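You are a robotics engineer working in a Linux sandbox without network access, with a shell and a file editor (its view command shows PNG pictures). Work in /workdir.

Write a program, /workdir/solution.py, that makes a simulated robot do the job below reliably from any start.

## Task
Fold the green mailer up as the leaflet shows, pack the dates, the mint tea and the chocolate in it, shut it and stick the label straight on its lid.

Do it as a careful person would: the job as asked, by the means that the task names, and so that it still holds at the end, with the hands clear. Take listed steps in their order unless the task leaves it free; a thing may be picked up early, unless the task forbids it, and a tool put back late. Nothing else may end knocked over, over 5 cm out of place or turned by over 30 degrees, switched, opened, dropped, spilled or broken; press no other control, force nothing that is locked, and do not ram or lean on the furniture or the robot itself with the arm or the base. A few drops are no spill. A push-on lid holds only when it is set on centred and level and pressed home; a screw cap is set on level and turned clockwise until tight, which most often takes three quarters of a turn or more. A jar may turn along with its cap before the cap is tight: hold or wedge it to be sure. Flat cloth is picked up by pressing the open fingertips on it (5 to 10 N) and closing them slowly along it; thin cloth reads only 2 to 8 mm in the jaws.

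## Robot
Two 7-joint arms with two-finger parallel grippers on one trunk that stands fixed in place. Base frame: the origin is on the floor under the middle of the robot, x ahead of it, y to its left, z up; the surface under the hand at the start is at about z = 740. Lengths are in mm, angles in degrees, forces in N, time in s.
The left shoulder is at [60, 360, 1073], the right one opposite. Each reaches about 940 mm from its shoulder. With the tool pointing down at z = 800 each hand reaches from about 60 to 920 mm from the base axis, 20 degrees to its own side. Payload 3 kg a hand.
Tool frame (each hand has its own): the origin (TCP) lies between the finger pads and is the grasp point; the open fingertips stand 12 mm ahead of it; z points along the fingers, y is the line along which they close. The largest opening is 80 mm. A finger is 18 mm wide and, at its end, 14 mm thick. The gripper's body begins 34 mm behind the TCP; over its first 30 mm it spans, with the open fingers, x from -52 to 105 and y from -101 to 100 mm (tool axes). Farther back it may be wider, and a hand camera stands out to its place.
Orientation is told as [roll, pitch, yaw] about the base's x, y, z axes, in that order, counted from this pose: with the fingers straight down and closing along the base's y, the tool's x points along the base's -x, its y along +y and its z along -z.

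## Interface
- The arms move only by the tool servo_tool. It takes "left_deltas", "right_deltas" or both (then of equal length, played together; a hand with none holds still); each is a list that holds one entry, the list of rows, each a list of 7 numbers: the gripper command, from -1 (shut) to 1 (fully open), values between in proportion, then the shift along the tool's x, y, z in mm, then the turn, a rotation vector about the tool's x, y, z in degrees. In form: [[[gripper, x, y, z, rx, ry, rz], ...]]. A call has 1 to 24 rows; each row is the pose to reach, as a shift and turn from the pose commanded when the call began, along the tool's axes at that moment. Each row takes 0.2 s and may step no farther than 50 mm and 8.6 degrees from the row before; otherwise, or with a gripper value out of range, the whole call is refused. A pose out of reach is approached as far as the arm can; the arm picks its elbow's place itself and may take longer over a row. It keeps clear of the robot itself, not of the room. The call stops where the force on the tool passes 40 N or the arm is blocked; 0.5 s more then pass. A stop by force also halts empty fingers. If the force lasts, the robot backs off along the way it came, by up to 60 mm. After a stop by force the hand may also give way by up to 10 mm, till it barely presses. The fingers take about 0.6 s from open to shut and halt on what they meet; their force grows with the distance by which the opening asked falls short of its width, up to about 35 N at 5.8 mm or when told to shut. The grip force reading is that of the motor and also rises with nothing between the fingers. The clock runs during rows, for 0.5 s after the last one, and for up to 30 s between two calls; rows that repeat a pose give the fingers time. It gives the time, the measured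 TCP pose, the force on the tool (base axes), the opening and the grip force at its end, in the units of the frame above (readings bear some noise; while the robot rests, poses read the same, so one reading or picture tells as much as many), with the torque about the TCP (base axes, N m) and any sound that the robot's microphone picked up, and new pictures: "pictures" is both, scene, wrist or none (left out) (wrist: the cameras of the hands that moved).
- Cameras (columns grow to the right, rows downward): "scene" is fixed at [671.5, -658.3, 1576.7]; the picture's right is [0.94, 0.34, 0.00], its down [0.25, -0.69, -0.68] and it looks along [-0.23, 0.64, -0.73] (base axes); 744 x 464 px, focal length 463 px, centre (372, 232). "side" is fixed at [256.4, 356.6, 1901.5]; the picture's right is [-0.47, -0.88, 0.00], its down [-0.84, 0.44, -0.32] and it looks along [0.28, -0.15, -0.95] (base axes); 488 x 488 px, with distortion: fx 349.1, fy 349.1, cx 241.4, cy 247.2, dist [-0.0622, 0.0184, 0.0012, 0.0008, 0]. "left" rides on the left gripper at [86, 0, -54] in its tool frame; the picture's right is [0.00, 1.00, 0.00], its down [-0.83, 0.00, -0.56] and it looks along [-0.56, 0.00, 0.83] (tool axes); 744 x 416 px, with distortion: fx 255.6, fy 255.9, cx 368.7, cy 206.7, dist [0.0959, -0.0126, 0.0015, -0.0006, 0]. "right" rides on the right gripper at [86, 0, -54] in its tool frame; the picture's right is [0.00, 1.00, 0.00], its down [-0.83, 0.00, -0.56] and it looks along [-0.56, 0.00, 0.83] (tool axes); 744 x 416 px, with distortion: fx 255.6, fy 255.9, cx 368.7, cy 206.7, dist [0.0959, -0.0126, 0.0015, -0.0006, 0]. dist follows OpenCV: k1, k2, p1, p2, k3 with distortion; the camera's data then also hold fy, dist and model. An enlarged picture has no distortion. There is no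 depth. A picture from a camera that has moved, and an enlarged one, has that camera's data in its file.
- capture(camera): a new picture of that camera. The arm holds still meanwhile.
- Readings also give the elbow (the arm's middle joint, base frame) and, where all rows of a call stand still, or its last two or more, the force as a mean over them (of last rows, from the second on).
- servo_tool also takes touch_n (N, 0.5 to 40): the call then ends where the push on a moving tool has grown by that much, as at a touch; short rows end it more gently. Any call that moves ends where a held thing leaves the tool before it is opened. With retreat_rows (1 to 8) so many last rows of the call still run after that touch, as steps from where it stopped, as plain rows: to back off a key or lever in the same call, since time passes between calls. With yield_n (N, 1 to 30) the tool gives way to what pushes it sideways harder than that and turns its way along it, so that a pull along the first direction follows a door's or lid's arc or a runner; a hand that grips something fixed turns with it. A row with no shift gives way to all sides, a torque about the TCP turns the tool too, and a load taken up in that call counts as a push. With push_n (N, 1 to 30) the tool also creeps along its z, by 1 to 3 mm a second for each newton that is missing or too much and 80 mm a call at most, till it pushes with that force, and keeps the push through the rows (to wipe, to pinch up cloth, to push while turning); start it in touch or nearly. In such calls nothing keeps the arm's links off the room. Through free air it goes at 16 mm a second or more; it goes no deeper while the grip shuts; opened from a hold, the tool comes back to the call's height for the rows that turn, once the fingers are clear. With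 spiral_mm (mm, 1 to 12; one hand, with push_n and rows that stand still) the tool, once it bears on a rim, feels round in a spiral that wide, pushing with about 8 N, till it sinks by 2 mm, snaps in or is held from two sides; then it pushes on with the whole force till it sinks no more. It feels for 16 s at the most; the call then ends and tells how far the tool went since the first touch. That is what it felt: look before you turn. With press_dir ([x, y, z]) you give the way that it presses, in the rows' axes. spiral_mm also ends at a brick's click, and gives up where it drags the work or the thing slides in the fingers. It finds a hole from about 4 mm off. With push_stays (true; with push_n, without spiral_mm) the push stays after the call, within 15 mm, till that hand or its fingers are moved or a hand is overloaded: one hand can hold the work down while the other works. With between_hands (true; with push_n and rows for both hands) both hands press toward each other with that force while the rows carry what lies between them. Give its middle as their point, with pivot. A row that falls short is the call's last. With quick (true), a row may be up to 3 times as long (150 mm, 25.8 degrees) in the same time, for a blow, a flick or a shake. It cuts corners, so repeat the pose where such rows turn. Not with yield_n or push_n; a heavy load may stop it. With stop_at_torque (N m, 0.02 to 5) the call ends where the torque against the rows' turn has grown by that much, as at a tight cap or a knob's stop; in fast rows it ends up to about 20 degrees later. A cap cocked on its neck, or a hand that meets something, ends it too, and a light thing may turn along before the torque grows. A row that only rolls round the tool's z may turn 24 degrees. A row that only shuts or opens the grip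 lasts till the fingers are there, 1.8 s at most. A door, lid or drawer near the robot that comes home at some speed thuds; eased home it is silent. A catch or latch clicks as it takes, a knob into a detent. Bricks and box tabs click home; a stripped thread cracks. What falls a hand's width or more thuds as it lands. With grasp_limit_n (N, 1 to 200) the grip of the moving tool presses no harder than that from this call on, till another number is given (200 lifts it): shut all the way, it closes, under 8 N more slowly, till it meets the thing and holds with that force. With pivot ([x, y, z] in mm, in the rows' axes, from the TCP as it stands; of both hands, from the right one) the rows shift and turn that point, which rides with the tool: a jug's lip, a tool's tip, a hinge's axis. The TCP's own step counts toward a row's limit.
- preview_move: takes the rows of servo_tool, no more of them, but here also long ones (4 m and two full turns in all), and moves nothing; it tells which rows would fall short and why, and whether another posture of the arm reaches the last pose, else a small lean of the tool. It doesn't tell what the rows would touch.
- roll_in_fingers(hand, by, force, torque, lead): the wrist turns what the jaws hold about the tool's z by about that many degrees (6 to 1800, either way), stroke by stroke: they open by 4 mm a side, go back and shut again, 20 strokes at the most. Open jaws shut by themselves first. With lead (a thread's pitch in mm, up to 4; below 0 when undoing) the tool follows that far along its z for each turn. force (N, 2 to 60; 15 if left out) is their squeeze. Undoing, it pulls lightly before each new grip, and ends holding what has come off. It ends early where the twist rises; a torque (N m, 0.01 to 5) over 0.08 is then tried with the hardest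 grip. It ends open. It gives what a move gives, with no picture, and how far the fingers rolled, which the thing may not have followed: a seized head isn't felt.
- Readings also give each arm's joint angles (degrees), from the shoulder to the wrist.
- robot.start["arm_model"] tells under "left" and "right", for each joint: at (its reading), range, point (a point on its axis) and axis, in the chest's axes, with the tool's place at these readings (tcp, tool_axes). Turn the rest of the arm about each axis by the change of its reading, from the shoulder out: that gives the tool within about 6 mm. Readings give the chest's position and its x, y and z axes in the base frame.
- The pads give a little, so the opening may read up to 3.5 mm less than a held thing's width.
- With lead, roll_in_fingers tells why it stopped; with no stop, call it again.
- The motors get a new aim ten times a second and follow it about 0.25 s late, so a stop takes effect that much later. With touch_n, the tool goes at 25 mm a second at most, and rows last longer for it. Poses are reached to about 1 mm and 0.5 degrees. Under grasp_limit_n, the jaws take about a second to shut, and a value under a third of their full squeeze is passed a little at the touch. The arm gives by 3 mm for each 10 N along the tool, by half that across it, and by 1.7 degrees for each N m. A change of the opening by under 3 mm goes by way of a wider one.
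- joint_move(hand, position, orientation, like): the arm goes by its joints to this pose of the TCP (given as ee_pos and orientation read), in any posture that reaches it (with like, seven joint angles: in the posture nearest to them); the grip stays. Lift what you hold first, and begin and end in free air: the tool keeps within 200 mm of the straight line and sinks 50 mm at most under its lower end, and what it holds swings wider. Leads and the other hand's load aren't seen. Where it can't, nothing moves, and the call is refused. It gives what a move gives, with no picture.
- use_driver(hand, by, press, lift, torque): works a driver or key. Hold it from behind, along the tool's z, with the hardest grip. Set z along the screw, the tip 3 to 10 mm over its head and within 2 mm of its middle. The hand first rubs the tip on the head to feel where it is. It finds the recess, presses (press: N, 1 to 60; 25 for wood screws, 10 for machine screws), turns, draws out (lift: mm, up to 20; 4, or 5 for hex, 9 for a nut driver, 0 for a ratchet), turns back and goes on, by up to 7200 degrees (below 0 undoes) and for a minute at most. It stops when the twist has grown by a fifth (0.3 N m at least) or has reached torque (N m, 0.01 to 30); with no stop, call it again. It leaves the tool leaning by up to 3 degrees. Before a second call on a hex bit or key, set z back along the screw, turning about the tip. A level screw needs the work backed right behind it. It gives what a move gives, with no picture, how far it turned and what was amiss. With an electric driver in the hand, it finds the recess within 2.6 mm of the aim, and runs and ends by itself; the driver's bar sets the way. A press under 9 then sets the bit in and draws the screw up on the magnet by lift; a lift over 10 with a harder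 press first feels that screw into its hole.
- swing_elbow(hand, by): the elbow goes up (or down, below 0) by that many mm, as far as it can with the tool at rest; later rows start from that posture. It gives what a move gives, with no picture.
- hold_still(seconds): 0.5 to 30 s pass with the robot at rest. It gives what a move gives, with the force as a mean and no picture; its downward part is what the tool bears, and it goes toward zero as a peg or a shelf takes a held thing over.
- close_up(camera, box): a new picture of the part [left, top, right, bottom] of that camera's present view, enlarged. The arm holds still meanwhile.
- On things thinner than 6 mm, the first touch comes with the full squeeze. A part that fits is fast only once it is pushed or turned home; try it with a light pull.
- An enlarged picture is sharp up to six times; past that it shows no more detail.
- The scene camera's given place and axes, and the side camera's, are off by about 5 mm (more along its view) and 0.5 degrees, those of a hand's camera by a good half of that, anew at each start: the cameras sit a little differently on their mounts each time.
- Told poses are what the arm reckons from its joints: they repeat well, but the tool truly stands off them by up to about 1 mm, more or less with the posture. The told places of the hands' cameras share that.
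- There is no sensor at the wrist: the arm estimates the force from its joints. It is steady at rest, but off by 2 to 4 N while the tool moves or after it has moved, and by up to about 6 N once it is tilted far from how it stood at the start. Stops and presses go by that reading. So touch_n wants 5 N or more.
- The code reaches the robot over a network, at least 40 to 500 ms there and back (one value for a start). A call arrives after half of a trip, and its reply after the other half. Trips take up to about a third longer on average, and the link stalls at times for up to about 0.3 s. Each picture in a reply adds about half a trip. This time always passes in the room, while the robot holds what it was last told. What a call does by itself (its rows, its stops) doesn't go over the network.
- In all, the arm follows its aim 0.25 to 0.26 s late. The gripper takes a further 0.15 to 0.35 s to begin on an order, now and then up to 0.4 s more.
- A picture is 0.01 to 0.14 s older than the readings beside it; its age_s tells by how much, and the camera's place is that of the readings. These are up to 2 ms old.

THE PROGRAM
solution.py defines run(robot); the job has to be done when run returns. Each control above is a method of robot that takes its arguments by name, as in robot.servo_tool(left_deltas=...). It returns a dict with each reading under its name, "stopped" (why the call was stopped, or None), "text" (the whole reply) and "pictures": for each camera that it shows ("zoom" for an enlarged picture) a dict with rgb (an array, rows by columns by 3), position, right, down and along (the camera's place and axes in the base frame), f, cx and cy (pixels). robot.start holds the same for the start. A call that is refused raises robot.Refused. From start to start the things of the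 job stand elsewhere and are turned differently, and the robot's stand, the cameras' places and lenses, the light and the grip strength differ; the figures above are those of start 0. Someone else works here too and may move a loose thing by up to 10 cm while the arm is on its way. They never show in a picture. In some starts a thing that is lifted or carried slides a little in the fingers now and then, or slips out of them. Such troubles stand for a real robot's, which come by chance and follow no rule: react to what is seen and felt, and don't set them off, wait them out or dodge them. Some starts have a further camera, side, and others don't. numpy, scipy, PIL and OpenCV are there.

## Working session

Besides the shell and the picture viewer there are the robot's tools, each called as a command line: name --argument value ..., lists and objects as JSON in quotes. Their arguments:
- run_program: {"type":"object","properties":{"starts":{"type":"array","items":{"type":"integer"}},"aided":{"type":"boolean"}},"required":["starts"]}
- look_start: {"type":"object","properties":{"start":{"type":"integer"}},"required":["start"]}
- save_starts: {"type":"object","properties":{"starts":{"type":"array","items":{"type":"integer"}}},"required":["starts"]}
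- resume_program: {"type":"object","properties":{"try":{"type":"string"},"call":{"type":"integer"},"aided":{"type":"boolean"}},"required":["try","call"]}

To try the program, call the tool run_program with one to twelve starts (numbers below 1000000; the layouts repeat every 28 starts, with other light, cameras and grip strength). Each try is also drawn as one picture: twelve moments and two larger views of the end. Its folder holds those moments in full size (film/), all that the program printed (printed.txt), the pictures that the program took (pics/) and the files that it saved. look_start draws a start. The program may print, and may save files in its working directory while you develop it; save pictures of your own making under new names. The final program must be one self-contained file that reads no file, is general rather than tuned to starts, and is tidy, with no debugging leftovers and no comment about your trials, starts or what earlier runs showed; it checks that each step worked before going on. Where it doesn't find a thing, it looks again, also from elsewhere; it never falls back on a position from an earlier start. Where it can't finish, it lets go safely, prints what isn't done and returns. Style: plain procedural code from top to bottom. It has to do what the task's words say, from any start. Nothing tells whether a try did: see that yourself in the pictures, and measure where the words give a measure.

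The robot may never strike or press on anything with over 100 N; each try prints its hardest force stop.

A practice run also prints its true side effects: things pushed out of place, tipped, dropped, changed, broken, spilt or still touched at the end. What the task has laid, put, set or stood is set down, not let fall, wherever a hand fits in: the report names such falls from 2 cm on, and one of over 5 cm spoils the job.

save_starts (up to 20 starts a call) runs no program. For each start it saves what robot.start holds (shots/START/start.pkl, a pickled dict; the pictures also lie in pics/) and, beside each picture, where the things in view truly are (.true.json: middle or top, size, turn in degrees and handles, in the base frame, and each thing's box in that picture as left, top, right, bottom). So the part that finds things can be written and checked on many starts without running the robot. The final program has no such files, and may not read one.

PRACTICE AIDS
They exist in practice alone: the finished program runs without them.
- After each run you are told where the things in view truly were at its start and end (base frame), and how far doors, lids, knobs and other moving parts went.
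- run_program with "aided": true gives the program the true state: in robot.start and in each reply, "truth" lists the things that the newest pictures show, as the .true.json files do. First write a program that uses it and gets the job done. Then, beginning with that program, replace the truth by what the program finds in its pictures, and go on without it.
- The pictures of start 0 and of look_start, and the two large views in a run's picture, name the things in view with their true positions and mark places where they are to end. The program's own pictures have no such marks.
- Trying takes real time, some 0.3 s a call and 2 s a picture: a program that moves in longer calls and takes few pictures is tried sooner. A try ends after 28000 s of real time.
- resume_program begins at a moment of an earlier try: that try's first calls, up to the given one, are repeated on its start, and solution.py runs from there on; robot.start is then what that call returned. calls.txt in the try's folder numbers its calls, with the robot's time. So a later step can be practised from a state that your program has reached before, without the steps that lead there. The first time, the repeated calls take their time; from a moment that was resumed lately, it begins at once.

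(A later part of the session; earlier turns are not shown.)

```bash
cd /workdir && ls && wc -l src/* && cat mk.py && cat dev.py
```

```text
chk.py
dev.py
exp
last.sh
lay.py
lib0.py
mk.py
mock.py
model.py
pics
runs
ser.py
shots
show.sh
solution.py
src
start0
summ.py
t_flat.py
t_lab.py
vz.py
  189 src/10_base.py
  227 src/20_vision.py
  158 src/30_find.py
   90 src/40_room.py
  113 src/50_hold.py
  195 src/60_fold.py
  190 src/70_lid.py
   84 src/80_label.py
   76 src/90_run.py
 1322 total
"""mk.py final | [stop=N] [tries=N] [from=RUN:STEP]"""
import sys,glob,pickle,zlib,base64,numpy as np
a=dict(x.split('=') for x in sys.argv[1:] if '=' in x)
s=''.join(open(f).read() for f in sorted(glob.glob('/workdir/src/*.py')))
if 'final' not in sys.argv:
    st=None
    if 'from' in a:
        r,k=a['from'].split(':'); d=glob.glob(f'/workdir/runs/{r}*')[0]; x=pickle.load(open(f'{d}/state{k}.pkl','rb'))
        x['room']={k:(v.round().astype(np.int16) if isinstance(v,np.ndarray) and v.ndim==2 and v.size>100 else v) for k,v in x['room'].items()}
        st=base64.b64encode(zlib.compress(pickle.dumps(x))).decode(); print('resume',d.split('/')[-1],'call',x['n'])
    s+=open('/workdir/dev.py').read()+f"_STOP={a.get('stop',99)}; _TRIES={a.get('tries',9)}; _STATE={st!r}\n"
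    if 'add' in a: s+=open(a['add']).read()
open('/workdir/solution.py','w').write(s); compile(s,'solution.py','exec')

# ======== DEV WRAPPER ========
import pickle as _pk, json as _js, time as _tm, builtins as _bi, traceback as _tb, base64 as _b64, zlib as _zl
_D=SimpleNamespace(n=0,T={},seen=set(),L=open('log.txt','w',buffering=1),V=open('views.pkl','wb'),TR=open('trace.jsonl','w',buffering=1),k=0,step=0,views=[],fresh={},nv=0)
def print(*a): _bi.print(*a,file=_D.L)
_NAME={'front':'front wall','back':'back wall','lid':'lid','tuck':'tuck flap'}
for _h in SIDE: _NAME.update({f'{_h} front ear':f'{_h} front ear',f'{_h} back ear':f'{_h} back ear',f'{_h} wing':f'{_h} lid wing',f'{_h} outer':f'{_h} outer wall',f'{_h} rim':f'{_h} wall top',f'{_h} inner':f'{_h} inner wall'})
_sh=lambda n:''.join(w[0] for w in n.split()).upper()
class _Spy:
    def __init__(s,r): s.r=r; s.Refused=r.Refused; s.start=r.start
    def __getattr__(s,name):
        def call(**kw):
            r=getattr(s.r,name)(**kw); _D.n+=1
            t=r.get('truth') or []; t=t['things'] if isinstance(t,dict) else t
            if name in('capture','close_up'): _D.fresh.update({x['name']:x for x in t})
            else: _D.fresh={x['name']:x for x in t}
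            _D.T.update(_D.fresh)
            if 'left_ee_pos' in r and name!='capture':
                w=[f'{f.name}:{f.lineno}' for f in _tb.extract_stack() if 'solution' in f.filename and f.name not in('go','move','call','run','perform','settle','<module>')]
                _bi.print(_js.dumps(dict(n=_D.n,step=_D.step,where=w,known={k:round(float(known[k]),1) for k in('x','y','z','yaw')},**{k:v for k,v in r.items() if k not in('pictures','arm_model','text','n')}),default=lambda a:np.asarray(a).tolist()),file=_D.TR)
                if r.get('stopped') or 'out of reach' in r['text']: print(f'  ![{_D.n}]',w,str(r.get('stopped') or [l for l in r['text'].split('\n') if 'reach' in l])[:130])
                if r.get('heard'): print(f'  heard[{_D.n}]',w[-1:],r['heard'])
            return r
        return call
_picture=picture
def picture(hand):
    v=_picture(hand); v.id=_D.nv; _D.nv+=1
    s={**v.shot,'rgb':cv2.imencode('.png',np.asarray(v.shot['rgb']))[1]}
    _pk.dump(('view',v.id,dict(hand=hand,shot=s,hands=v.hands,truth=dict(_D.fresh),n=_D.n,step=_D.step,known=dict(known))),_D.V); _D.V.flush(); return v
def _cmp(tag,names=()):
    T=_D.fresh; m=T.get('green mailer'); s=f'  [{_D.n}] v{_D.nv-1} {tag} ({known["x"]:.0f},{known["y"]:.0f},{known["yaw"]:.0f})'
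    if m: s+=f' err({known["x"]-m["centre"][0]:.1f},{known["y"]-m["centre"][1]:.1f},{wrap(known["yaw"]-m["yaw"]-90):.1f})'+(f' tilt{m["tilt"]}' if m['tilt'] else '')
    for n,k in _NAME.items():
        t=T.get('green mailer '+k)
        if n in names or (t and abs(t['now']-known[n])>4 and 'rim' not in n): s+=f' {_sh(n)}={known[n]:.0f}'+(f'/{t["now"]:.0f}' if t else '')
    print(s)
_measure=measure
def measure(views,values,doubts):
    r=_measure(views,values,doubts); _D.q.append(round(r[1],2)); return r
_look=look
def look(doubts=None,*a,**k):
    before=dict(known); _D.q=[]
    try: _look(doubts,*a,**k)
    finally:
        _pk.dump(('look',_D.nv-1,dict(before=before,after=dict(known),doubts=doubts,truth=dict(_D.fresh),step=_D.step)),_D.V); _D.V.flush()
        _cmp('q'+'>'.join(map(str,_D.q)),doubts or ())
_fit_label=fit_label
def fit_label(views,frame,spread):
    _pk.dump(('label',_D.nv-1,dict(ids=[v.id for v in views],frame=frame,spread=spread,known=dict(known))),_D.V)
    r=_fit_label(views,frame,spread); t=_D.fresh.get('label')
    print(f'  label v{_D.nv-1}',np.round(r[0],1).tolist(),t and ('err',np.round(out_of(r[1],(LABEL_PINCH,0,0))-t['centre'],1).tolist(),round(yaw_of(r[1])-t['yaw']-90,1))); return r
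_find_good=find_good
def find_good(views,name,*a):
    r=_find_good(views,name,*a); t=_D.fresh.get(name) or _D.T.get(name)
    if r is None: print(f'  {name} v{_D.nv-1} NONE',t and t['centre'])
    elif t:
        e=np.r_[r[:3,3]+[0,0,8]-t['centre'],wrap(yaw_of(r)-t['yaw'],0,180)]
        if abs(e).max()>2.5: print(f'  {name} v{_D.nv-1} err',e.round(1).tolist())
    return r
_perform=perform
def perform(what,tries,step,*a):
    _pk.dump(dict(n=_D.n,step=_D.step,known=known,room=vars(room),rig={k:v for k,v in vars(rig).items() if k not in('robot','reply')}),open(f'state{_D.step}.pkl','wb'))
    print(f'#{_D.step} [{_D.n}] t={rig.reply["clock"]:.0f} {what}')
    r=_perform(what,min(tries,_TRIES),step,*a); _D.step+=1; return r
_run=run
def run(robot):
    if _STATE:
        s=_pk.loads(_zl.decompress(_b64.b64decode(_STATE))); known.update(s['known']); vars(room).update(s['room']); vars(rig).update(s['rig']); _D.n=s['n']; _D.step=s['step']
        rig.robot,rig.reply=_Spy(robot),robot.start
        for st in STEPS[_D.step:_STOP]:
            if not perform(*st): print('GAVE UP'); break
    else:
        STEPS[:]=STEPS[:_STOP]; _run(_Spy(robot))
    print('END t=',rig.reply['clock'])
```

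```bash
cd /workdir && cat src/10_base.py src/20_vision.py
```

```text
"""Fold the green mailer, pack the three goods, shut it and stick the label on its lid.

Lengths are in mm, angles in degrees, forces in N. The mailer's frame has its origin on the table
under the middle of the base panel, x toward the lid, y to the left and z up.
"""
from types import SimpleNamespace

import cv2
import numpy as np
from scipy import ndimage
from scipy.spatial.transform import Rotation

SIDE = {'left': 1, 'right': -1}
OTHER = {'left': 'right', 'right': 'left'}
SHOULDER = {'left': (60, 360), 'right': (60, -360)}
TABLE_Z = 740.0
DOWN = np.diag([-1.0, 1.0, -1.0, 1.0])  # the tool with its fingers straight down
TIP = (0, 0, 12)                        # the fingertips in the tool's frame

HALF_CARD = 1.5   # half of the card's thickness
WALL_X = 51.3     # creases of the front and the back wall
WALL_Y = 103.0    # creases of the outer side walls
HEIGHT = 73.0     # of the walls
LID_DEPTH = 99.3
TUCK_DEPTH = 66.4

rig = SimpleNamespace(robot=None, reply=None, aim={}, grip={}, holds={}, put_back={})
room = SimpleNamespace(places={})  # where the things lie, and how far each spot is from them
known = {}  # all that was measured: the mailer's pose and folds, the cameras' seats


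class Setback(Exception):
    """A step did not work."""


# ---------------------------------------------------------------- geometry

def unit(angle):
    return np.array([np.cos(np.radians(angle)), np.sin(np.radians(angle))])


def wrap(angle, middle=0.0, period=360.0):
    return (angle - middle + period / 2) % period - period / 2 + middle


def shift(x, y, z):
    pose = np.eye(4)
    pose[:3, 3] = x, y, z
    return pose


def turn(x=0.0, y=0.0, z=0.0):
    """The turn by a rotation vector."""
    pose = np.eye(4)
    pose[:3, :3] = cv2.Rodrigues(np.radians([x, y, z]))[0]
    return pose


def turn_of(pose):
    return Rotation.from_matrix(pose[:3, :3]).as_rotvec(degrees=True)


def yaw_of(pose):
    return np.degrees(np.arctan2(pose[1, 0], pose[0, 0]))


def out_of(pose, points):
    return np.asarray(points) @ pose[:3, :3].T + pose[:3, 3]


def into(pose, points):
    return (np.asarray(points) - pose[:3, 3]) @ pose[:3, :3]


def unit_rows(vectors):
    return vectors / np.maximum(np.linalg.norm(vectors, axis=-1, keepdims=True), 1e-9)


def mailer(values=known):
    return shift(values['x'], values['y'], values['z']) @ turn(z=values['yaw'])


# ---------------------------------------------------------------- motion

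def at(x, y, z, yaw=0, lx=0, ly=0, grip=None, point=TIP, frame=None):
    """A waypoint with a point of the tool at (x, y, z); the hand leans by lx, ly toward +x, +y."""
    frame = mailer() if frame is None else frame
    posture = turn(y=lx) @ turn(x=-ly) @ turn(z=yaw) @ DOWN
    return frame @ shift(x, y, z) @ posture @ shift(*-np.array(point, float)), grip


def by(hand, x=0, y=0, z=0, grip=None):
    """A waypoint shifted from the hand's present aim along the mailer's axes."""
    return shift(*mailer()[:3, :3] @ [x, y, z]) @ rig.aim[hand], grip


def measured(hand):
    pose = shift(*rig.reply[hand + '_ee_pos'])
    pose[:3, :3] = Rotation.from_euler('xyz', rig.reply[hand + '_orientation'], degrees=True).as_matrix()
    return pose @ DOWN


def tip(hand):
    return into(mailer(), out_of(measured(hand), TIP))


def opening(hand):
    return rig.reply[hand + '_grip_width']


def coordinates(hand, pose):
    """Place, lean and yaw of a pose, with the yaw on the side to which the wrist can turn."""
    up = -pose[:3, 2]
    lean = unit_rows(np.cross([0, 0, 1], up)) * np.degrees(np.arccos(np.clip(up[2], -1, 1)))
    yaw = wrap(yaw_of(turn(*-lean) @ pose @ DOWN), SIDE[hand] * (0.9 * np.linalg.norm(lean) - 50))
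    return np.r_[pose[:3, 3], lean[:2], yaw]


def pose_from(c):
    return shift(*c[:3]) @ turn(c[3], c[4]) @ turn(z=c[5]) @ DOWN


def rows_through(ways, step, swing):
    """Each hand's rows through its waypoints, in time with the other; fast legs ease out."""
    rows = {hand: [(rig.aim[hand], rig.grip[hand])] for hand in ways}
    for leg in range(max(map(len, ways.values()))):
        legs, length, angle = {}, 0, 0
        for hand, way in ways.items():
            pose, grip = way[min(leg, len(way) - 1)]
            a, b = coordinates(hand, rows[hand][-1][0]), coordinates(hand, pose)
            legs[hand] = a, b, rows[hand][-1][1] if grip is None else grip
            probes = [pose_from(c) for c in np.linspace(a, b, 5)]
            angle = max(angle, *[4 * np.linalg.norm(turn_of(p.T @ q)) for p, q in zip(probes, probes[1:])])
            length = max(length, np.linalg.norm(b[:3] - a[:3]))
        count = max(1, int(np.ceil(max(length / step, angle / swing) - 1e-3)))
        shares = [i / count for i in range(1, count)]
        if length / count > 14:
            shares += [1 - 0.4 / count, 1 - 0.12 / count]
        for hand, (a, b, grip) in legs.items():
            rows[hand] += [(pose_from(a + share * (b - a)), grip) for share in shares + [1]]
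    return {hand: rows[hand][1:] for hand in ways}


def delta(hand, pose, grip):
    change = np.linalg.inv(rig.aim[hand]) @ pose
    return np.r_[np.clip(grip / 40 - 1, -1, 1), change[:3, 3], turn_of(change)].tolist()


def move(ways, step=40, swing=8, wait=0, **options):
    """Move hands through their waypoints by at most `step` and `swing` a row, then rest `wait` rows."""
    rows = {hand: way + way[-1:] * wait for hand, way in rows_through(ways, step, swing).items()}
    done, total = 0, max(map(len, rows.values()))
    while done < total:
        deltas = {hand + '_deltas': [[delta(hand, *row) for row in rows[hand][done:done + 24]]] for hand in ways}
        reply = rig.reply = rig.robot.servo_tool(**deltas, **options)
        for hand in ways:
            rig.aim[hand], rig.grip[hand] = rows[hand][done:done + 24][-1]
            if reply['stopped'] or 'push_n' in options or 'out of reach' in reply['text']:
                rig.aim[hand] = measured(hand)
        if 'held thing left' in reply['text'] and 'stopped in row ' in reply['text']:
            done += max(1, int(reply['text'].split('stopped in row ')[1].split()[0]) - 1)
        elif reply['stopped'] or 'out of reach' in reply['text']:
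            rig.aim = {hand: measured(hand) for hand in SIDE}
            raise Setback(reply['stopped'] or 'a pose is out of reach')
        else:
            done += 24


def go(hand, *way, **options):
    move({hand: way}, **options)


def settle(hand, *way, **options):
    """Move to a place in free air and there take the aim from the readings, as a press offsets it."""
    go(hand, *way, wait=2, **options)
    error = np.linalg.inv(rig.aim[hand]) @ measured(hand)
    if np.linalg.norm(error[:3, 3]) > 1.0 or np.linalg.norm(turn_of(error)) > 0.6:
        rig.aim[hand] = measured(hand)


def bear_down(hand, force, rows=5, **options):
    """Push straight down and keep the push until the hand moves again."""
    go(hand, by(hand), wait=rows, push_n=force, push_stays=True,
       press_dir=(-rig.aim[hand][2, :3]).tolist(), **options)


def dwell(seconds):
    rig.reply = rig.robot.hold_still(seconds=seconds)


# ---------------------------------------------------------------- the mailer as a hinged sheet

def rectangle(x0, x1, y0, y1):
    return [(x0, y0), (x1, y0), (x1, y1), (x0, y1)]


def mailer_panels():
    """For each panel: the one it hangs on, a point of its crease, the crease's axis, its outline."""
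    panels = {
        'base': (None, None, None, rectangle(-51.3, 51.3, -103, 103)),
        'front': ('base', (-51.3, 0), (0, 1), rectangle(-124.3, -51.3, -100, 100)),
        'back': ('base', (51.3, 0), (0, -1), rectangle(51.3, 124.3, -100, 100)),
        'lid': ('back', (124.3, 0), (0, -1), rectangle(124.3, 223.6, -92, 92)),
        'tuck': ('lid', (223.6, 0), (0, -1), [(223.6, -87), (268, -87), (283.5, -80.5), (290, -65),
                                              (290, 65), (283.5, 80.5), (268, 87), (223.6, 87)])}
    ear = np.array([(54.5, 100), (122, 100), (120.5, 123), (106, 146.5), (54.5, 146.5)])
    wing = [(126.5, 92), (128, 104), (134, 119), (146, 135.5), (168, 155.5), (195, 155.5), (217, 92)]
    inner = [(-48.5, 183), (48.5, 183), (45.5, 253), (-45.5, 253)]
    for hand, s in SIDE.items():
        for name, parent, y, outline in (
                ('front ear', 'front', 100, ear * [-1, 1]), ('back ear', 'back', 100, ear),
                ('wing', 'lid', 92, wing), ('outer', 'base', 103, rectangle(-52.5, 52.5, 103, 176)),
                ('rim', hand + ' outer', 176, rectangle(-48.5, 48.5, 176, 183)),
                ('inner', hand + ' rim', 183, inner)):
            panels[f'{hand} {name}'] = parent, (0, s * y), (s, 0), np.array(outline) * [1, s]
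    return panels


def make_sheet(outlines, half, spacing):
    """Convex panels as half planes, and points along their borders with the outward normals."""
    planes, points, normals, owner = {}, [], [], []
    for name, outline in outlines.items():
        corners = np.array(outline, float)
        sides = np.roll(corners, -1, axis=0) - corners
        outward = unit_rows(sides[:, ::-1] * [1, -1])
        outward *= np.sign(outward[0] @ (corners[0] - corners.mean(axis=0)))
        planes[name] = outward, (outward * corners).sum(axis=1)
        for corner, side, normal in zip(corners, sides, outward):
            count = int(np.linalg.norm(side) / spacing)
            for i in range(count):
                points.append([*corner + side * (i + 1) / (count + 1), half])
                normals.append([*normal, 0])
                owner.append(name)
    points, normals = np.array(points), np.array(normals)
    beyond = (points + 0.5 * normals)[:, :2]
    crease = np.any([(beyond @ n.T - d).max(axis=1) < 0 for n, d in planes.values()], axis=0)
    return SimpleNamespace(planes=planes, points=points, normals=normals, crease=crease, half=half,
                           owner=np.array([list(planes).index(name) for name in owner]))


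def panel_poses(values):
    poses = {}
    for name, (parent, crease, axis, _) in PANELS.items():
        if parent is None:
            poses[name] = mailer(values)
        else:
            fold = turn(axis[0] * values[name], axis[1] * values[name])
            fold[:3, 3] = [*crease, HALF_CARD] - fold[:3, :3] @ [*crease, HALF_CARD]
            poses[name] = poses[parent] @ fold
    return np.array(list(poses.values()))


PANELS = mailer_panels()
BOX = make_sheet({name: panel[3] for name, panel in PANELS.items()}, HALF_CARD, 6)
BOX.poses, BOX.colour = panel_poses, 'green'
SEAT = {hand: [f'{hand} camera {i}' for i in range(6)] for hand in SIDE}


# ---------------------------------------------------------------- pictures

def picture(hand):
    """A picture from a hand's camera, with its colours sorted and the hands that may hide things."""
    shot = rig.robot.capture(camera=hand)['pictures'][hand]
    return make_view(hand, shot, {h: (measured(h), opening(h)) for h in SIDE})


def make_view(hand, shot, hands):
    pose = shift(*shot['position'])
    pose[:3, :3] = np.transpose([shot['right'], shot['down'], shot['along']])
    rgb = cv2.GaussianBlur(np.asarray(shot['rgb'], np.float32), (0, 0), 0.6) + 6
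    red, blue = np.log(rgb[..., 0] / rgb[..., 1]), np.log(rgb[..., 2] / rgb[..., 1])
    light = rgb.min(axis=2) / np.percentile(rgb.max(axis=2), 90)
    colours = {
        'green': np.clip((-red - 0.02) / 0.3, 0, 1) * np.clip(-blue / 0.08, 0, 1),
        'white': np.clip((light - 0.45) / 0.2, 0, 1) * np.clip((0.4 - abs(red - blue)) / 0.2, 0, 1),
        'wood': (red > 0.08) & (red - blue > 0.3),
        'dates': (red > 0.2) & (blue > 0.15),
        'mint tea': (red < -0.4) & (abs(blue) < 0.14),
        'chocolate': (red > 0.38) & (blue < -0.7)}
    return SimpleNamespace(hand=hand, shot=shot, pose=pose, hands=hands,
                           colours={name: np.float32(mask) for name, mask in colours.items()})


def camera(view, values=known):
    seat = [values[name] for name in SEAT[view.hand]]
    return view.pose @ shift(*seat[:3]) @ turn(*seat[3:])


def project(view, points, values=known):
    """Pixels of points; those outside of the lens's field get a place outside of the picture."""
    shot, local = view.shot, into(camera(view, values), points)
    x, y = np.moveaxis(np.clip(local[..., :2] / np.maximum(local[..., 2:], 1), -1.9, 1.9), -1, 0)
    k1, k2, p1, p2, k3 = shot.get('dist', np.zeros(5))
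    r = np.minimum(x * x + y * y, 4)
    radial = 1 + r * (k1 + r * (k2 + r * k3))
    u = x * radial + 2 * p1 * x * y + p2 * (r + 2 * x * x)
    v = y * radial + 2 * p2 * x * y + p1 * (r + 2 * y * y)
    return np.stack([shot['f'] * u + shot['cx'], shot.get('fy', shot['f']) * v + shot['cy']], axis=-1) - 0.5


def sample(view, colour, pixels):
    return cv2.remap(view.colours[colour], np.float32(pixels), None, cv2.INTER_LINEAR)


def in_sight(view, points):
    """Which points lie within the picture and behind no part of a hand."""
    pixels = project(view, points)
    seen = np.all((pixels > 4) & (pixels < np.array(view.shot['rgb'].shape[1::-1]) - 5), axis=-1)
    for hand, (pose, grip) in view.hands.items():
        parts = [((-23, -104, -130), (23, 104, -32)), ((-55, -20, -83), (-25, 20, -42))]
        for s in (1, -1):
            parts += [((-11, s * (grip / 2 - 2), -10), (11, s * (grip / 2 + 18), 15)),
                      ((-13, s * (grip / 2 + 4), -36), (13, s * (grip / 2 + 28), -10))]
        if hand != view.hand:
            parts += [((25, -17, -100), (108, 17, -47)), ((-55, -100, -290), (55, 100, -100))]
        eye = into(pose, camera(view)[:3, 3])
        rays = into(pose, points) - eye + 1e-9
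        for low, high in parts:
            a, b = (low - eye) / rays, (high - eye) / rays
            seen &= np.minimum(a, b).max(axis=-1).clip(0) > np.maximum(a, b).min(axis=-1).clip(None, 1)
    return seen


# ---------------------------------------------------------------- fitting a sheet to pictures

def placed(poses, owner, points):
    return np.einsum('nij,nj->ni', poses[owner, :3, :3], points) + poses[owner, :3, 3]


def crossings(sheet, poses, eye, points):
    """By how far the line of sight to each point misses each panel, and how far ahead of the point."""
    miss, ahead = [], []
    for pose, (normals, offsets) in zip(poses, sheet.planes.values()):
        start = into(pose, eye)
        rays = into(pose, points) - start
        share = (sheet.half - start[2]) / (rays[:, 2] + 1e-9)
        outside = ((start[:2] + share[:, None] * rays[:, :2]) @ normals.T - offsets).max(axis=1)
        miss.append(np.where(share > 0, outside, np.inf))
        ahead.append((1 - share) * np.linalg.norm(rays, axis=1))
    return np.array(miss), np.array(ahead)


def borders(sheet, view, values):
    """The border points at which the picture should change from the sheet's colour to another."""
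    poses, eye = sheet.poses(values), camera(view, values)[:3, 3]
    axes = poses[sheet.owner, :3, :3]
    to_eye = eye - placed(poses, sheet.owner, sheet.points)
    pixel = np.linalg.norm(to_eye, axis=1) / view.shot['f']
    to_eye = np.einsum('nji,nj->ni', axes, unit_rows(to_eye))
    face, edge = to_eye[:, 2], (to_eye * sheet.normals).sum(axis=1)
    points = sheet.points + sheet.half * (
        np.outer(np.sign(face) * np.where(sheet.crease, -edge, 1), [0, 0, 1])
        + (sheet.crease * abs(face))[:, None] * sheet.normals)
    reach = (2.5 * pixel / np.maximum(abs(face), 0.15))[:, None] * sheet.normals
    spots, beside = placed(poses, sheet.owner, points), placed(poses, sheet.owner, points + reach)
    seen = in_sight(view, spots) & (abs(face) > 0.08)
    other = np.arange(len(poses))[:, None] != sheet.owner
    miss, ahead = crossings(sheet, poses, eye, spots)
    seen &= ~np.any(other & ((miss < 4) & (ahead > 5) | (miss < 0) & (ahead > 0)), axis=0)
    clear = ~np.any(other & (crossings(sheet, poses, eye, beside)[0] < 0), axis=0)
    seen &= clear | (~sheet.crease & (2 * sheet.half * edge > 1.8 * pixel))
    along = np.cross([0, 0, 1], sheet.normals[seen])
    pixels = project(view, spots[seen], values)
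    tangent = project(view, placed(poses, sheet.owner[seen], points[seen] + along), values) - pixels
    outward = unit_rows(tangent[:, ::-1] * [1, -1])
    outward *= np.sign(((project(view, beside[seen], values) - pixels) * outward).sum(axis=1))[:, None]
    return SimpleNamespace(owner=sheet.owner[seen], points=points[seen], pixels=pixels, outward=outward)


def match(sheet, view, values, reach):
    """The borders with their offsets, in pixels, to the nearest step of colour within reach."""
    found = borders(sheet, view, values)
    found.offset = found.strength = np.zeros(len(found.owner))
    if len(found.owner):
        steps = np.arange(-reach - 3, reach + 3.1, 0.25)
        lines = sample(view, sheet.colour, found.pixels[:, None] + steps[:, None] * found.outward[:, None])
        drop = ndimage.correlate1d(lines, np.r_[np.ones(10), 0, -np.ones(10)] / 10, axis=1)
        peaks = (drop > 0.35) & (drop == ndimage.maximum_filter1d(drop, 13, axis=1)) & (abs(steps) <= reach)
        merit = peaks * drop * np.exp(-(steps / reach) ** 2)
        found.offset, found.strength = steps[merit.argmax(axis=1)], 1.0 * peaks.any(axis=1)
    return found


def agreement(sheet, views, values, tolerance=2.0):
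    """For each panel, how many border points find their step of colour, and how many should."""
    hits, counts = np.zeros((2, len(sheet.planes)))
    for view in views:
        found = match(sheet, view, values, tolerance)
        hits += np.bincount(found.owner, found.strength, len(hits))
        counts += np.bincount(found.owner, None, len(hits))
    return hits, counts


def fit(sheet, views, values, spread, reaches=(16, 10, 6, 4, 3)):
    """The values that lay the sheet's borders on the pictures; `spread` tells how far each may be off."""
    names, sigma = list(spread), np.array(list(spread.values()), float)
    first = np.array([values[name] for name in names])
    for reach in reaches:
        found = [match(sheet, view, values, reach) for view in views]
        slopes = []
        for name in names:
            nudged = {**values, name: values[name] + 0.1}
            poses = sheet.poses(nudged)
            slopes.append(np.concatenate([
                ((project(view, placed(poses, f.owner, f.points), nudged) - f.pixels) * f.outward).sum(axis=1)
                for view, f in zip(views, found)]) / 0.1)
        slopes = np.transpose(slopes)
        offset, strength = np.concatenate([[f.offset, f.strength] for f in found], axis=1)
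        now, change = np.array([values[name] for name in names]), np.zeros(len(names))
        for scale in reach * np.array([1, 0.6, 0.4, 0.3, 0.25]):
            weighted = slopes.T * (0.2 * strength / (1 + ((offset - slopes @ change) / scale) ** 2) ** 2)
            change = np.linalg.solve(weighted @ slopes + np.diag(sigma ** -2),
                                     weighted @ offset - (now - first) / sigma ** 2)
        values = {**values, **dict(zip(names, now + change))}
    return values
```

```bash
cd /workdir && cat src/30_find.py src/40_room.py
```

```text
# ---------------------------------------------------------------- finding things

GOODS = {'dates': (120, 45), 'chocolate': (120, 42), 'mint tea': (110, 46)}
GOODS_HEIGHT = 16
LABEL_SIZE = 70
FEEDER_HEIGHT = 75
LABEL_SHIFT = [f'label {name}' for name in ('x', 'y', 'z', 'roll', 'pitch', 'yaw')]
LABEL_PINCH = 24.4  # the label's frame lies this far from its middle, level with the fingertips


def label_poses(values):
    offset = [values[name] for name in LABEL_SHIFT]
    return np.array([values['label'] @ shift(*offset[:3]) @ turn(*offset[3:])])


LABEL = make_sheet({'label': rectangle(LABEL_PINCH - 35, LABEL_PINCH + 35, -35, 35)}, 0, 3)
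LABEL.poses, LABEL.colour = label_poses, 'white'


def grid(xs, ys, z=0.0):
    return np.stack(np.broadcast_arrays(np.reshape(xs, (-1, 1)), np.reshape(ys, (1, -1)), float(z)), axis=-1)


def search(views, values, span, swing):
    """The mailer's pose at which the pictures are green inside of its outline and not around it."""
    poses = panel_poses(values)
    probes = np.concatenate([placed(poses, BOX.owner, BOX.points + out * BOX.normals)
                             for out in (-25, -10, 10, 25)])[::13]
    signs = [np.where(crossings(BOX, poses, camera(view)[:3, 3], probes)[0].min(axis=0) < 0, 1, -2) for view in views]
    steps = np.arange(-span, span + 1, 15)
    shifts = grid(steps, steps).reshape(-1, 1, 3)
    trials = []
    for yaw in np.arange(-swing, swing + 1, 6):
        points = out_of(mailer(values) @ turn(z=yaw), into(mailer(values), probes)) + shifts
        merit = sum(sample(view, 'green', project(view, points)) @ sign for view, sign in zip(views, signs))
        trials.append((merit.max(), *shifts[merit.argmax(), 0, :2], yaw))
    _, x, y, yaw = max(trials)
    return {**values, 'x': values['x'] + x, 'y': values['y'] + y, 'yaw': wrap(values['yaw'] + yaw)}


def scan(views, values, name, low, high):
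    """The angle of one fold that explains the most borders."""
    trials = []
    for angle in np.arange(low, high + 1, 3.0):
        hits, counts = agreement(BOX, views, {**values, name: angle}, 5)
        trials.append((hits.sum() - 0.3 * counts.sum(), angle))
    return max(trials)[1]


def measure(views, values, doubts):
    """Fit the mailer; `doubts` gives the range of each fold that was worked on. Also tells how well it fits."""
    spread = {**{name: 2 for name in list(PANELS)[1:]}, 'x': 20, 'y': 20, 'yaw': 8}
    for reaches in ((24, 16, 10, 6), (12, 8, 5, 3)):
        for name, (low, high) in doubts.items():
            values = {**values, name: scan(views, values, name, low, high)}
            spread[name] = 10
        values = fit(BOX, views, values, spread, reaches)
    hits, counts = agreement(BOX, views, values, 3)
    return values, hits.sum() / max(counts.sum(), 60)


def look(doubts=None):
    """Measure the mailer anew with both cameras; search for it if it is not where it was."""
    views = [picture(hand) for hand in SIDE]
    values, quality = measure(views, known, doubts or {})
    if quality < 0.75:
        moved, better = measure(views, search(views, known, 120, 30), doubts or {})
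        if better > quality:
            values, quality = moved, better
    if quality < 0.5:
        raise Setback('the mailer does not look as it should')
    known.update(values)


def find_patch(views, colour, size, heights, centre, span):
    """The patch of a colour, seen alike at all heights, that is nearest to a size: its error and frame."""
    cell = span / 120
    steps = np.arange(-120, 121) * cell
    votes, chances = 0, 0
    for height in heights:
        points = grid(centre[0] + steps, centre[1] + steps, known['z'] + height)
        for view in views:
            seen = in_sight(view, points)
            mask = cv2.morphologyEx(np.uint8(sample(view, colour, project(view, points)) > 0.5),
                                    cv2.MORPH_CLOSE, disc(4 / cell))
            votes, chances = votes + (seen & ndimage.binary_fill_holes(mask)), chances + seen
    mask = cv2.morphologyEx(np.uint8(votes > 0.7 * chances), cv2.MORPH_OPEN, disc(9 / cell))
    best = np.inf, None
    for contour in cv2.findContours(mask, cv2.RETR_EXTERNAL, cv2.CHAIN_APPROX_SIMPLE)[0]:
        corners = (cv2.boxPoints(cv2.minAreaRect(contour))[:, ::-1] - 120) * cell + centre[:2]
        long, short = sorted(corners[1:3] - corners[:2], key=np.linalg.norm, reverse=True)
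        sides = np.linalg.norm([long, short], axis=1) + cell
        error = abs(sides - size).sum() + 30 * max(0, 0.85 - cv2.contourArea(contour) * cell ** 2 / sides.prod())
        if error < best[0]:
            yaw = np.degrees(np.arctan2(long[1], long[0]))
            best = error, shift(*corners.mean(axis=0), known['z'] + heights[0]) @ turn(z=yaw)
    return best


def find_good(views, name, centre, span, tolerance, floors=(0, 9, 17, 25)):
    """The frame under the middle of a good, with x along it, or None."""
    error, frame = min((find_patch(views, name, GOODS[name], (floor, floor + GOODS_HEIGHT), centre, span)
                        for floor in floors), key=lambda trial: trial[0])
    return frame if error < tolerance else None


def find_label(views, centre, span):
    """The frame of the label at the feeder's height, with x away from the robot, or None."""
    error, frame = find_patch(views, 'white', (LABEL_SIZE, LABEL_SIZE), [FEEDER_HEIGHT], centre, span)
    if error > 25:
        return None
    return shift(*frame[:3, 3]) @ turn(z=wrap(yaw_of(frame), 0, 90)) @ shift(-LABEL_PINCH, 0, 0)


def fit_label(views, frame, spread):
    """The label's offset from the frame where it should be, and its own frame."""
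    values = {**known, 'label': frame, **dict.fromkeys(LABEL_SHIFT, 0.0)}
    values = fit(LABEL, views, values, dict(zip(LABEL_SHIFT, spread)), (24, 16, 10, 6, 4, 3))
    hits, counts = agreement(LABEL, views, values, 3)
    if hits[0] < 0.5 * max(counts[0], 40):
        raise Setback('the label is not where it should be')
    return [values[name] for name in LABEL_SHIFT], label_poses(values)[0]


def disc(radius):
    return cv2.getStructuringElement(cv2.MORPH_ELLIPSE, (2 * round(radius) + 1,) * 2)


def look_down(frame, x, y, z, yaw, lx, ly):
    """Pictures from both hands, held at mirrored poses."""
    move({hand: [at(x, s * y, z, -s * yaw, lx, s * ly, 80, frame=frame)] for hand, s in SIDE.items()}, wait=3)
    return [picture(hand) for hand in SIDE]


def survey(attempt):
    """Find all things, and on the flat mailer measure how the hands' cameras truly sit."""
    known.update(dict.fromkeys([*PANELS, *SEAT['left'], *SEAT['right']], 0.0), x=520.0, y=0.0, z=TABLE_Z, yaw=0.0)
    high = look_down(mailer(), -60 + 50 * attempt, 330 - 60 * attempt, 340, 0, 20, 0)
    high += look_down(mailer(), 20, 170, 320, 0, 5, 0)
    known.update(fit(BOX, high, search(high[2:], known, 240, 180), {'x': 30, 'y': 30, 'yaw': 10}))
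    over = shift(np.clip(known['x'], 470, 560), known['y'] / 2, TABLE_Z)
    near = look_down(over, 0, 130, 230, 90, 0, 0) + look_down(over, -40, 150, 190, 0, -5, 15)
    spread = {'x': 30, 'y': 30, 'z': 1, 'yaw': 10}
    for hand in SIDE:
        spread.update(zip(SEAT[hand], (3, 3, 4, 0.4, 0.4, 0.4)))
    known.update(fit(BOX, high + near, known, spread, (16, 10, 6, 4, 3, 2)))
    for view in high + near:
        hits, counts = agreement(BOX, [view], known)
        if hits.sum() < 0.6 * counts.sum():
            raise Setback('the flat mailer was not found')
    room.places = {name: find_good(high, name, (550, 200), 500, 30, [9]) for name in GOODS}
    room.places['label'] = find_label(high, (550, -300), 400)
    for name, frame in room.places.items():
        if frame is None:
            raise Setback(f'the {name} was not found')
    map_room(high + near)


# ---------------------------------------------------------------- room on the table

CELL = 5
MAP = grid(np.arange(-100, 1300, CELL), np.arange(-900, 900, CELL))
SPOTS = grid(np.arange(350, 720, 10), np.arange(-250, 310, 10))  # where the mailer may be put

# For each stage: where the hands pass low beside the mailer, and the points that each has to reach.
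STAGES = {
    'walls': ([(120, 320, -240, -90), (290, 415, -5, 75), (-100, 100, 190, 335)],
              [('right', 310, 20), ('right', -120, 0), ('left', 0, 210), ('left', -25, 20)]),
    'left': ([(-130, 70, 100, 400)], [('left', -30, 260), ('right', -50, -60)]),
    'right': ([(-130, 70, -385, -100)], [('right', -30, -260), ('left', -50, 60)]),
    'lid': ([(-100, 160, -230, -100), (-60, 250, -90, 330)], [('left', -40, 70), ('right', -40, -100)])}


def cells(points):
    index = np.rint((points[..., :2] - MAP[0, 0, :2]) / CELL).astype(int).clip(0, np.array(MAP.shape[:2]) - 1)
    return index[..., 0], index[..., 1]


def within(frame, x0, x1, y0, y1):
    x, y, _ = np.moveaxis(into(frame, MAP), -1, 0)
    return (x > x0) & (x < x1) & (y > y0) & (y < y1)


def distance_from(mask):
    return CELL * (ndimage.distance_transform_edt(~mask) - ndimage.distance_transform_edt(mask))


def map_room(views):
    """Map the table: a spot is free if some picture shows bare wood there, or the mailer lies on it."""
    free = np.any([sample(view, 'wood', project(view, MAP + [0, 0, known['z']])) > 0.5 for view in views], axis=0)
    free = cv2.morphologyEx(np.uint8(free), cv2.MORPH_OPEN, disc(2))
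    flat = into(mailer(), MAP)[..., :2]
    for normals, offsets in BOX.planes.values():
        free |= (flat @ normals.T - offsets).max(axis=-1) < 10
    parts = ndimage.label(cv2.morphologyEx(free, cv2.MORPH_CLOSE, disc(4)))[0]
    free = parts == parts[cells(mailer()[:3, 3])]
    room.edge = np.percentile(MAP[free.argmax(axis=0)[free.any(axis=0)], 0, 0], 45)
    board = np.any([within(room.places[name], -72, 72, -45, 45) for name in GOODS], axis=0)
    feeder = within(room.places['label'], -12, 135, -62, 62)
    tall = feeder | (~free & (MAP[..., 0] > room.edge + 60) & (distance_from(board | feeder) > 50))
    room.from_tall, room.from_board = distance_from(tall), distance_from(board)


def crowding(places, yaw, zones=(), reaches=()):
    """How badly the hands would fare with the mailer at each of these places."""
    cost = np.zeros(places.shape[:-1])
    for x0, x1, y0, y1 in zones:
        points = out_of(turn(z=yaw), grid(np.linspace(x0, x1, 9), np.linspace(y0, y1, 9)).reshape(-1, 3))
        cost += ((25 - room.from_tall[cells(places[..., None, :] + points)].min(axis=-1)).clip(0) / 6) ** 2
    for hand, x, y in reaches:
        radius = np.linalg.norm((places + out_of(turn(z=yaw), (x, y, 0)))[..., :2] - SHOULDER[hand], axis=-1)
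        cost += ((radius - 770).clip(0) / 6) ** 2 + ((380 - radius).clip(0) / 15) ** 2
    return cost


def obstruction(yaw, margin=20):
    """How badly the mailer itself would fit at each spot, with a margin to the board."""
    points = into(mailer(), placed(panel_poses(known), BOX.owner, BOX.points))[::3]
    index = cells(SPOTS[..., None, :] + out_of(turn(z=yaw), points))
    return (((20 - room.from_tall[index].min(axis=-1)).clip(0) / 4) ** 2
            + (5 * (1 - room.from_board[index].min(axis=-1) / margin).clip(0)) ** 2
            + ((room.edge + 75 - SPOTS[..., 0]).clip(0) / 12) ** 2)


def plan_slide(stage):
    """Poses (x, y, yaw) that lead the mailer to the best place for a stage; none if it stands well."""
    def cost(yaw):
        liking = ((SPOTS[..., 0] - 470) / 60) ** 2 + ((SPOTS[..., 1] - 30) / 150) ** 2 + (yaw / 12) ** 2
        return liking + obstruction(yaw, 120 if stage == 'lid' else 20) + crowding(SPOTS, yaw, *STAGES[stage])

    away = np.linalg.norm(SPOTS[..., :2] - [known['x'], known['y']], axis=-1)
    costs = {yaw: cost(yaw) for yaw in range(-25, 26, 5)}
    goal = min(costs, key=lambda yaw: costs[yaw].min())
    if cost(wrap(known['yaw'])).flat[away.argmin()] < costs[goal].min() + 2.5:
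        return []
    yaws = np.linspace(wrap(known['yaw']), goal, max(9, int(abs(wrap(known['yaw']) - goal) / 5)))[1:]
    effort = 0.1 * (grid(range(-4, 5), range(-4, 5)) ** 2).sum(axis=-1)
    totals = [away ** 2]
    for yaw in yaws:
        totals.append(ndimage.grey_erosion(totals[-1], structure=-effort, mode='nearest') + obstruction(yaw))
    path, onward = [], 100 * costs[goal]
    for yaw, total in zip(yaws[::-1], totals[::-1]):
        spot = SPOTS.reshape(-1, 3)[(total + onward).argmin()]
        path.insert(0, (spot[0], spot[1], yaw))
        onward = 0.001 * ((SPOTS - spot) ** 2).sum(axis=-1) + 1e9 * (abs(SPOTS - spot).max(axis=-1) > 41)
    return path
```

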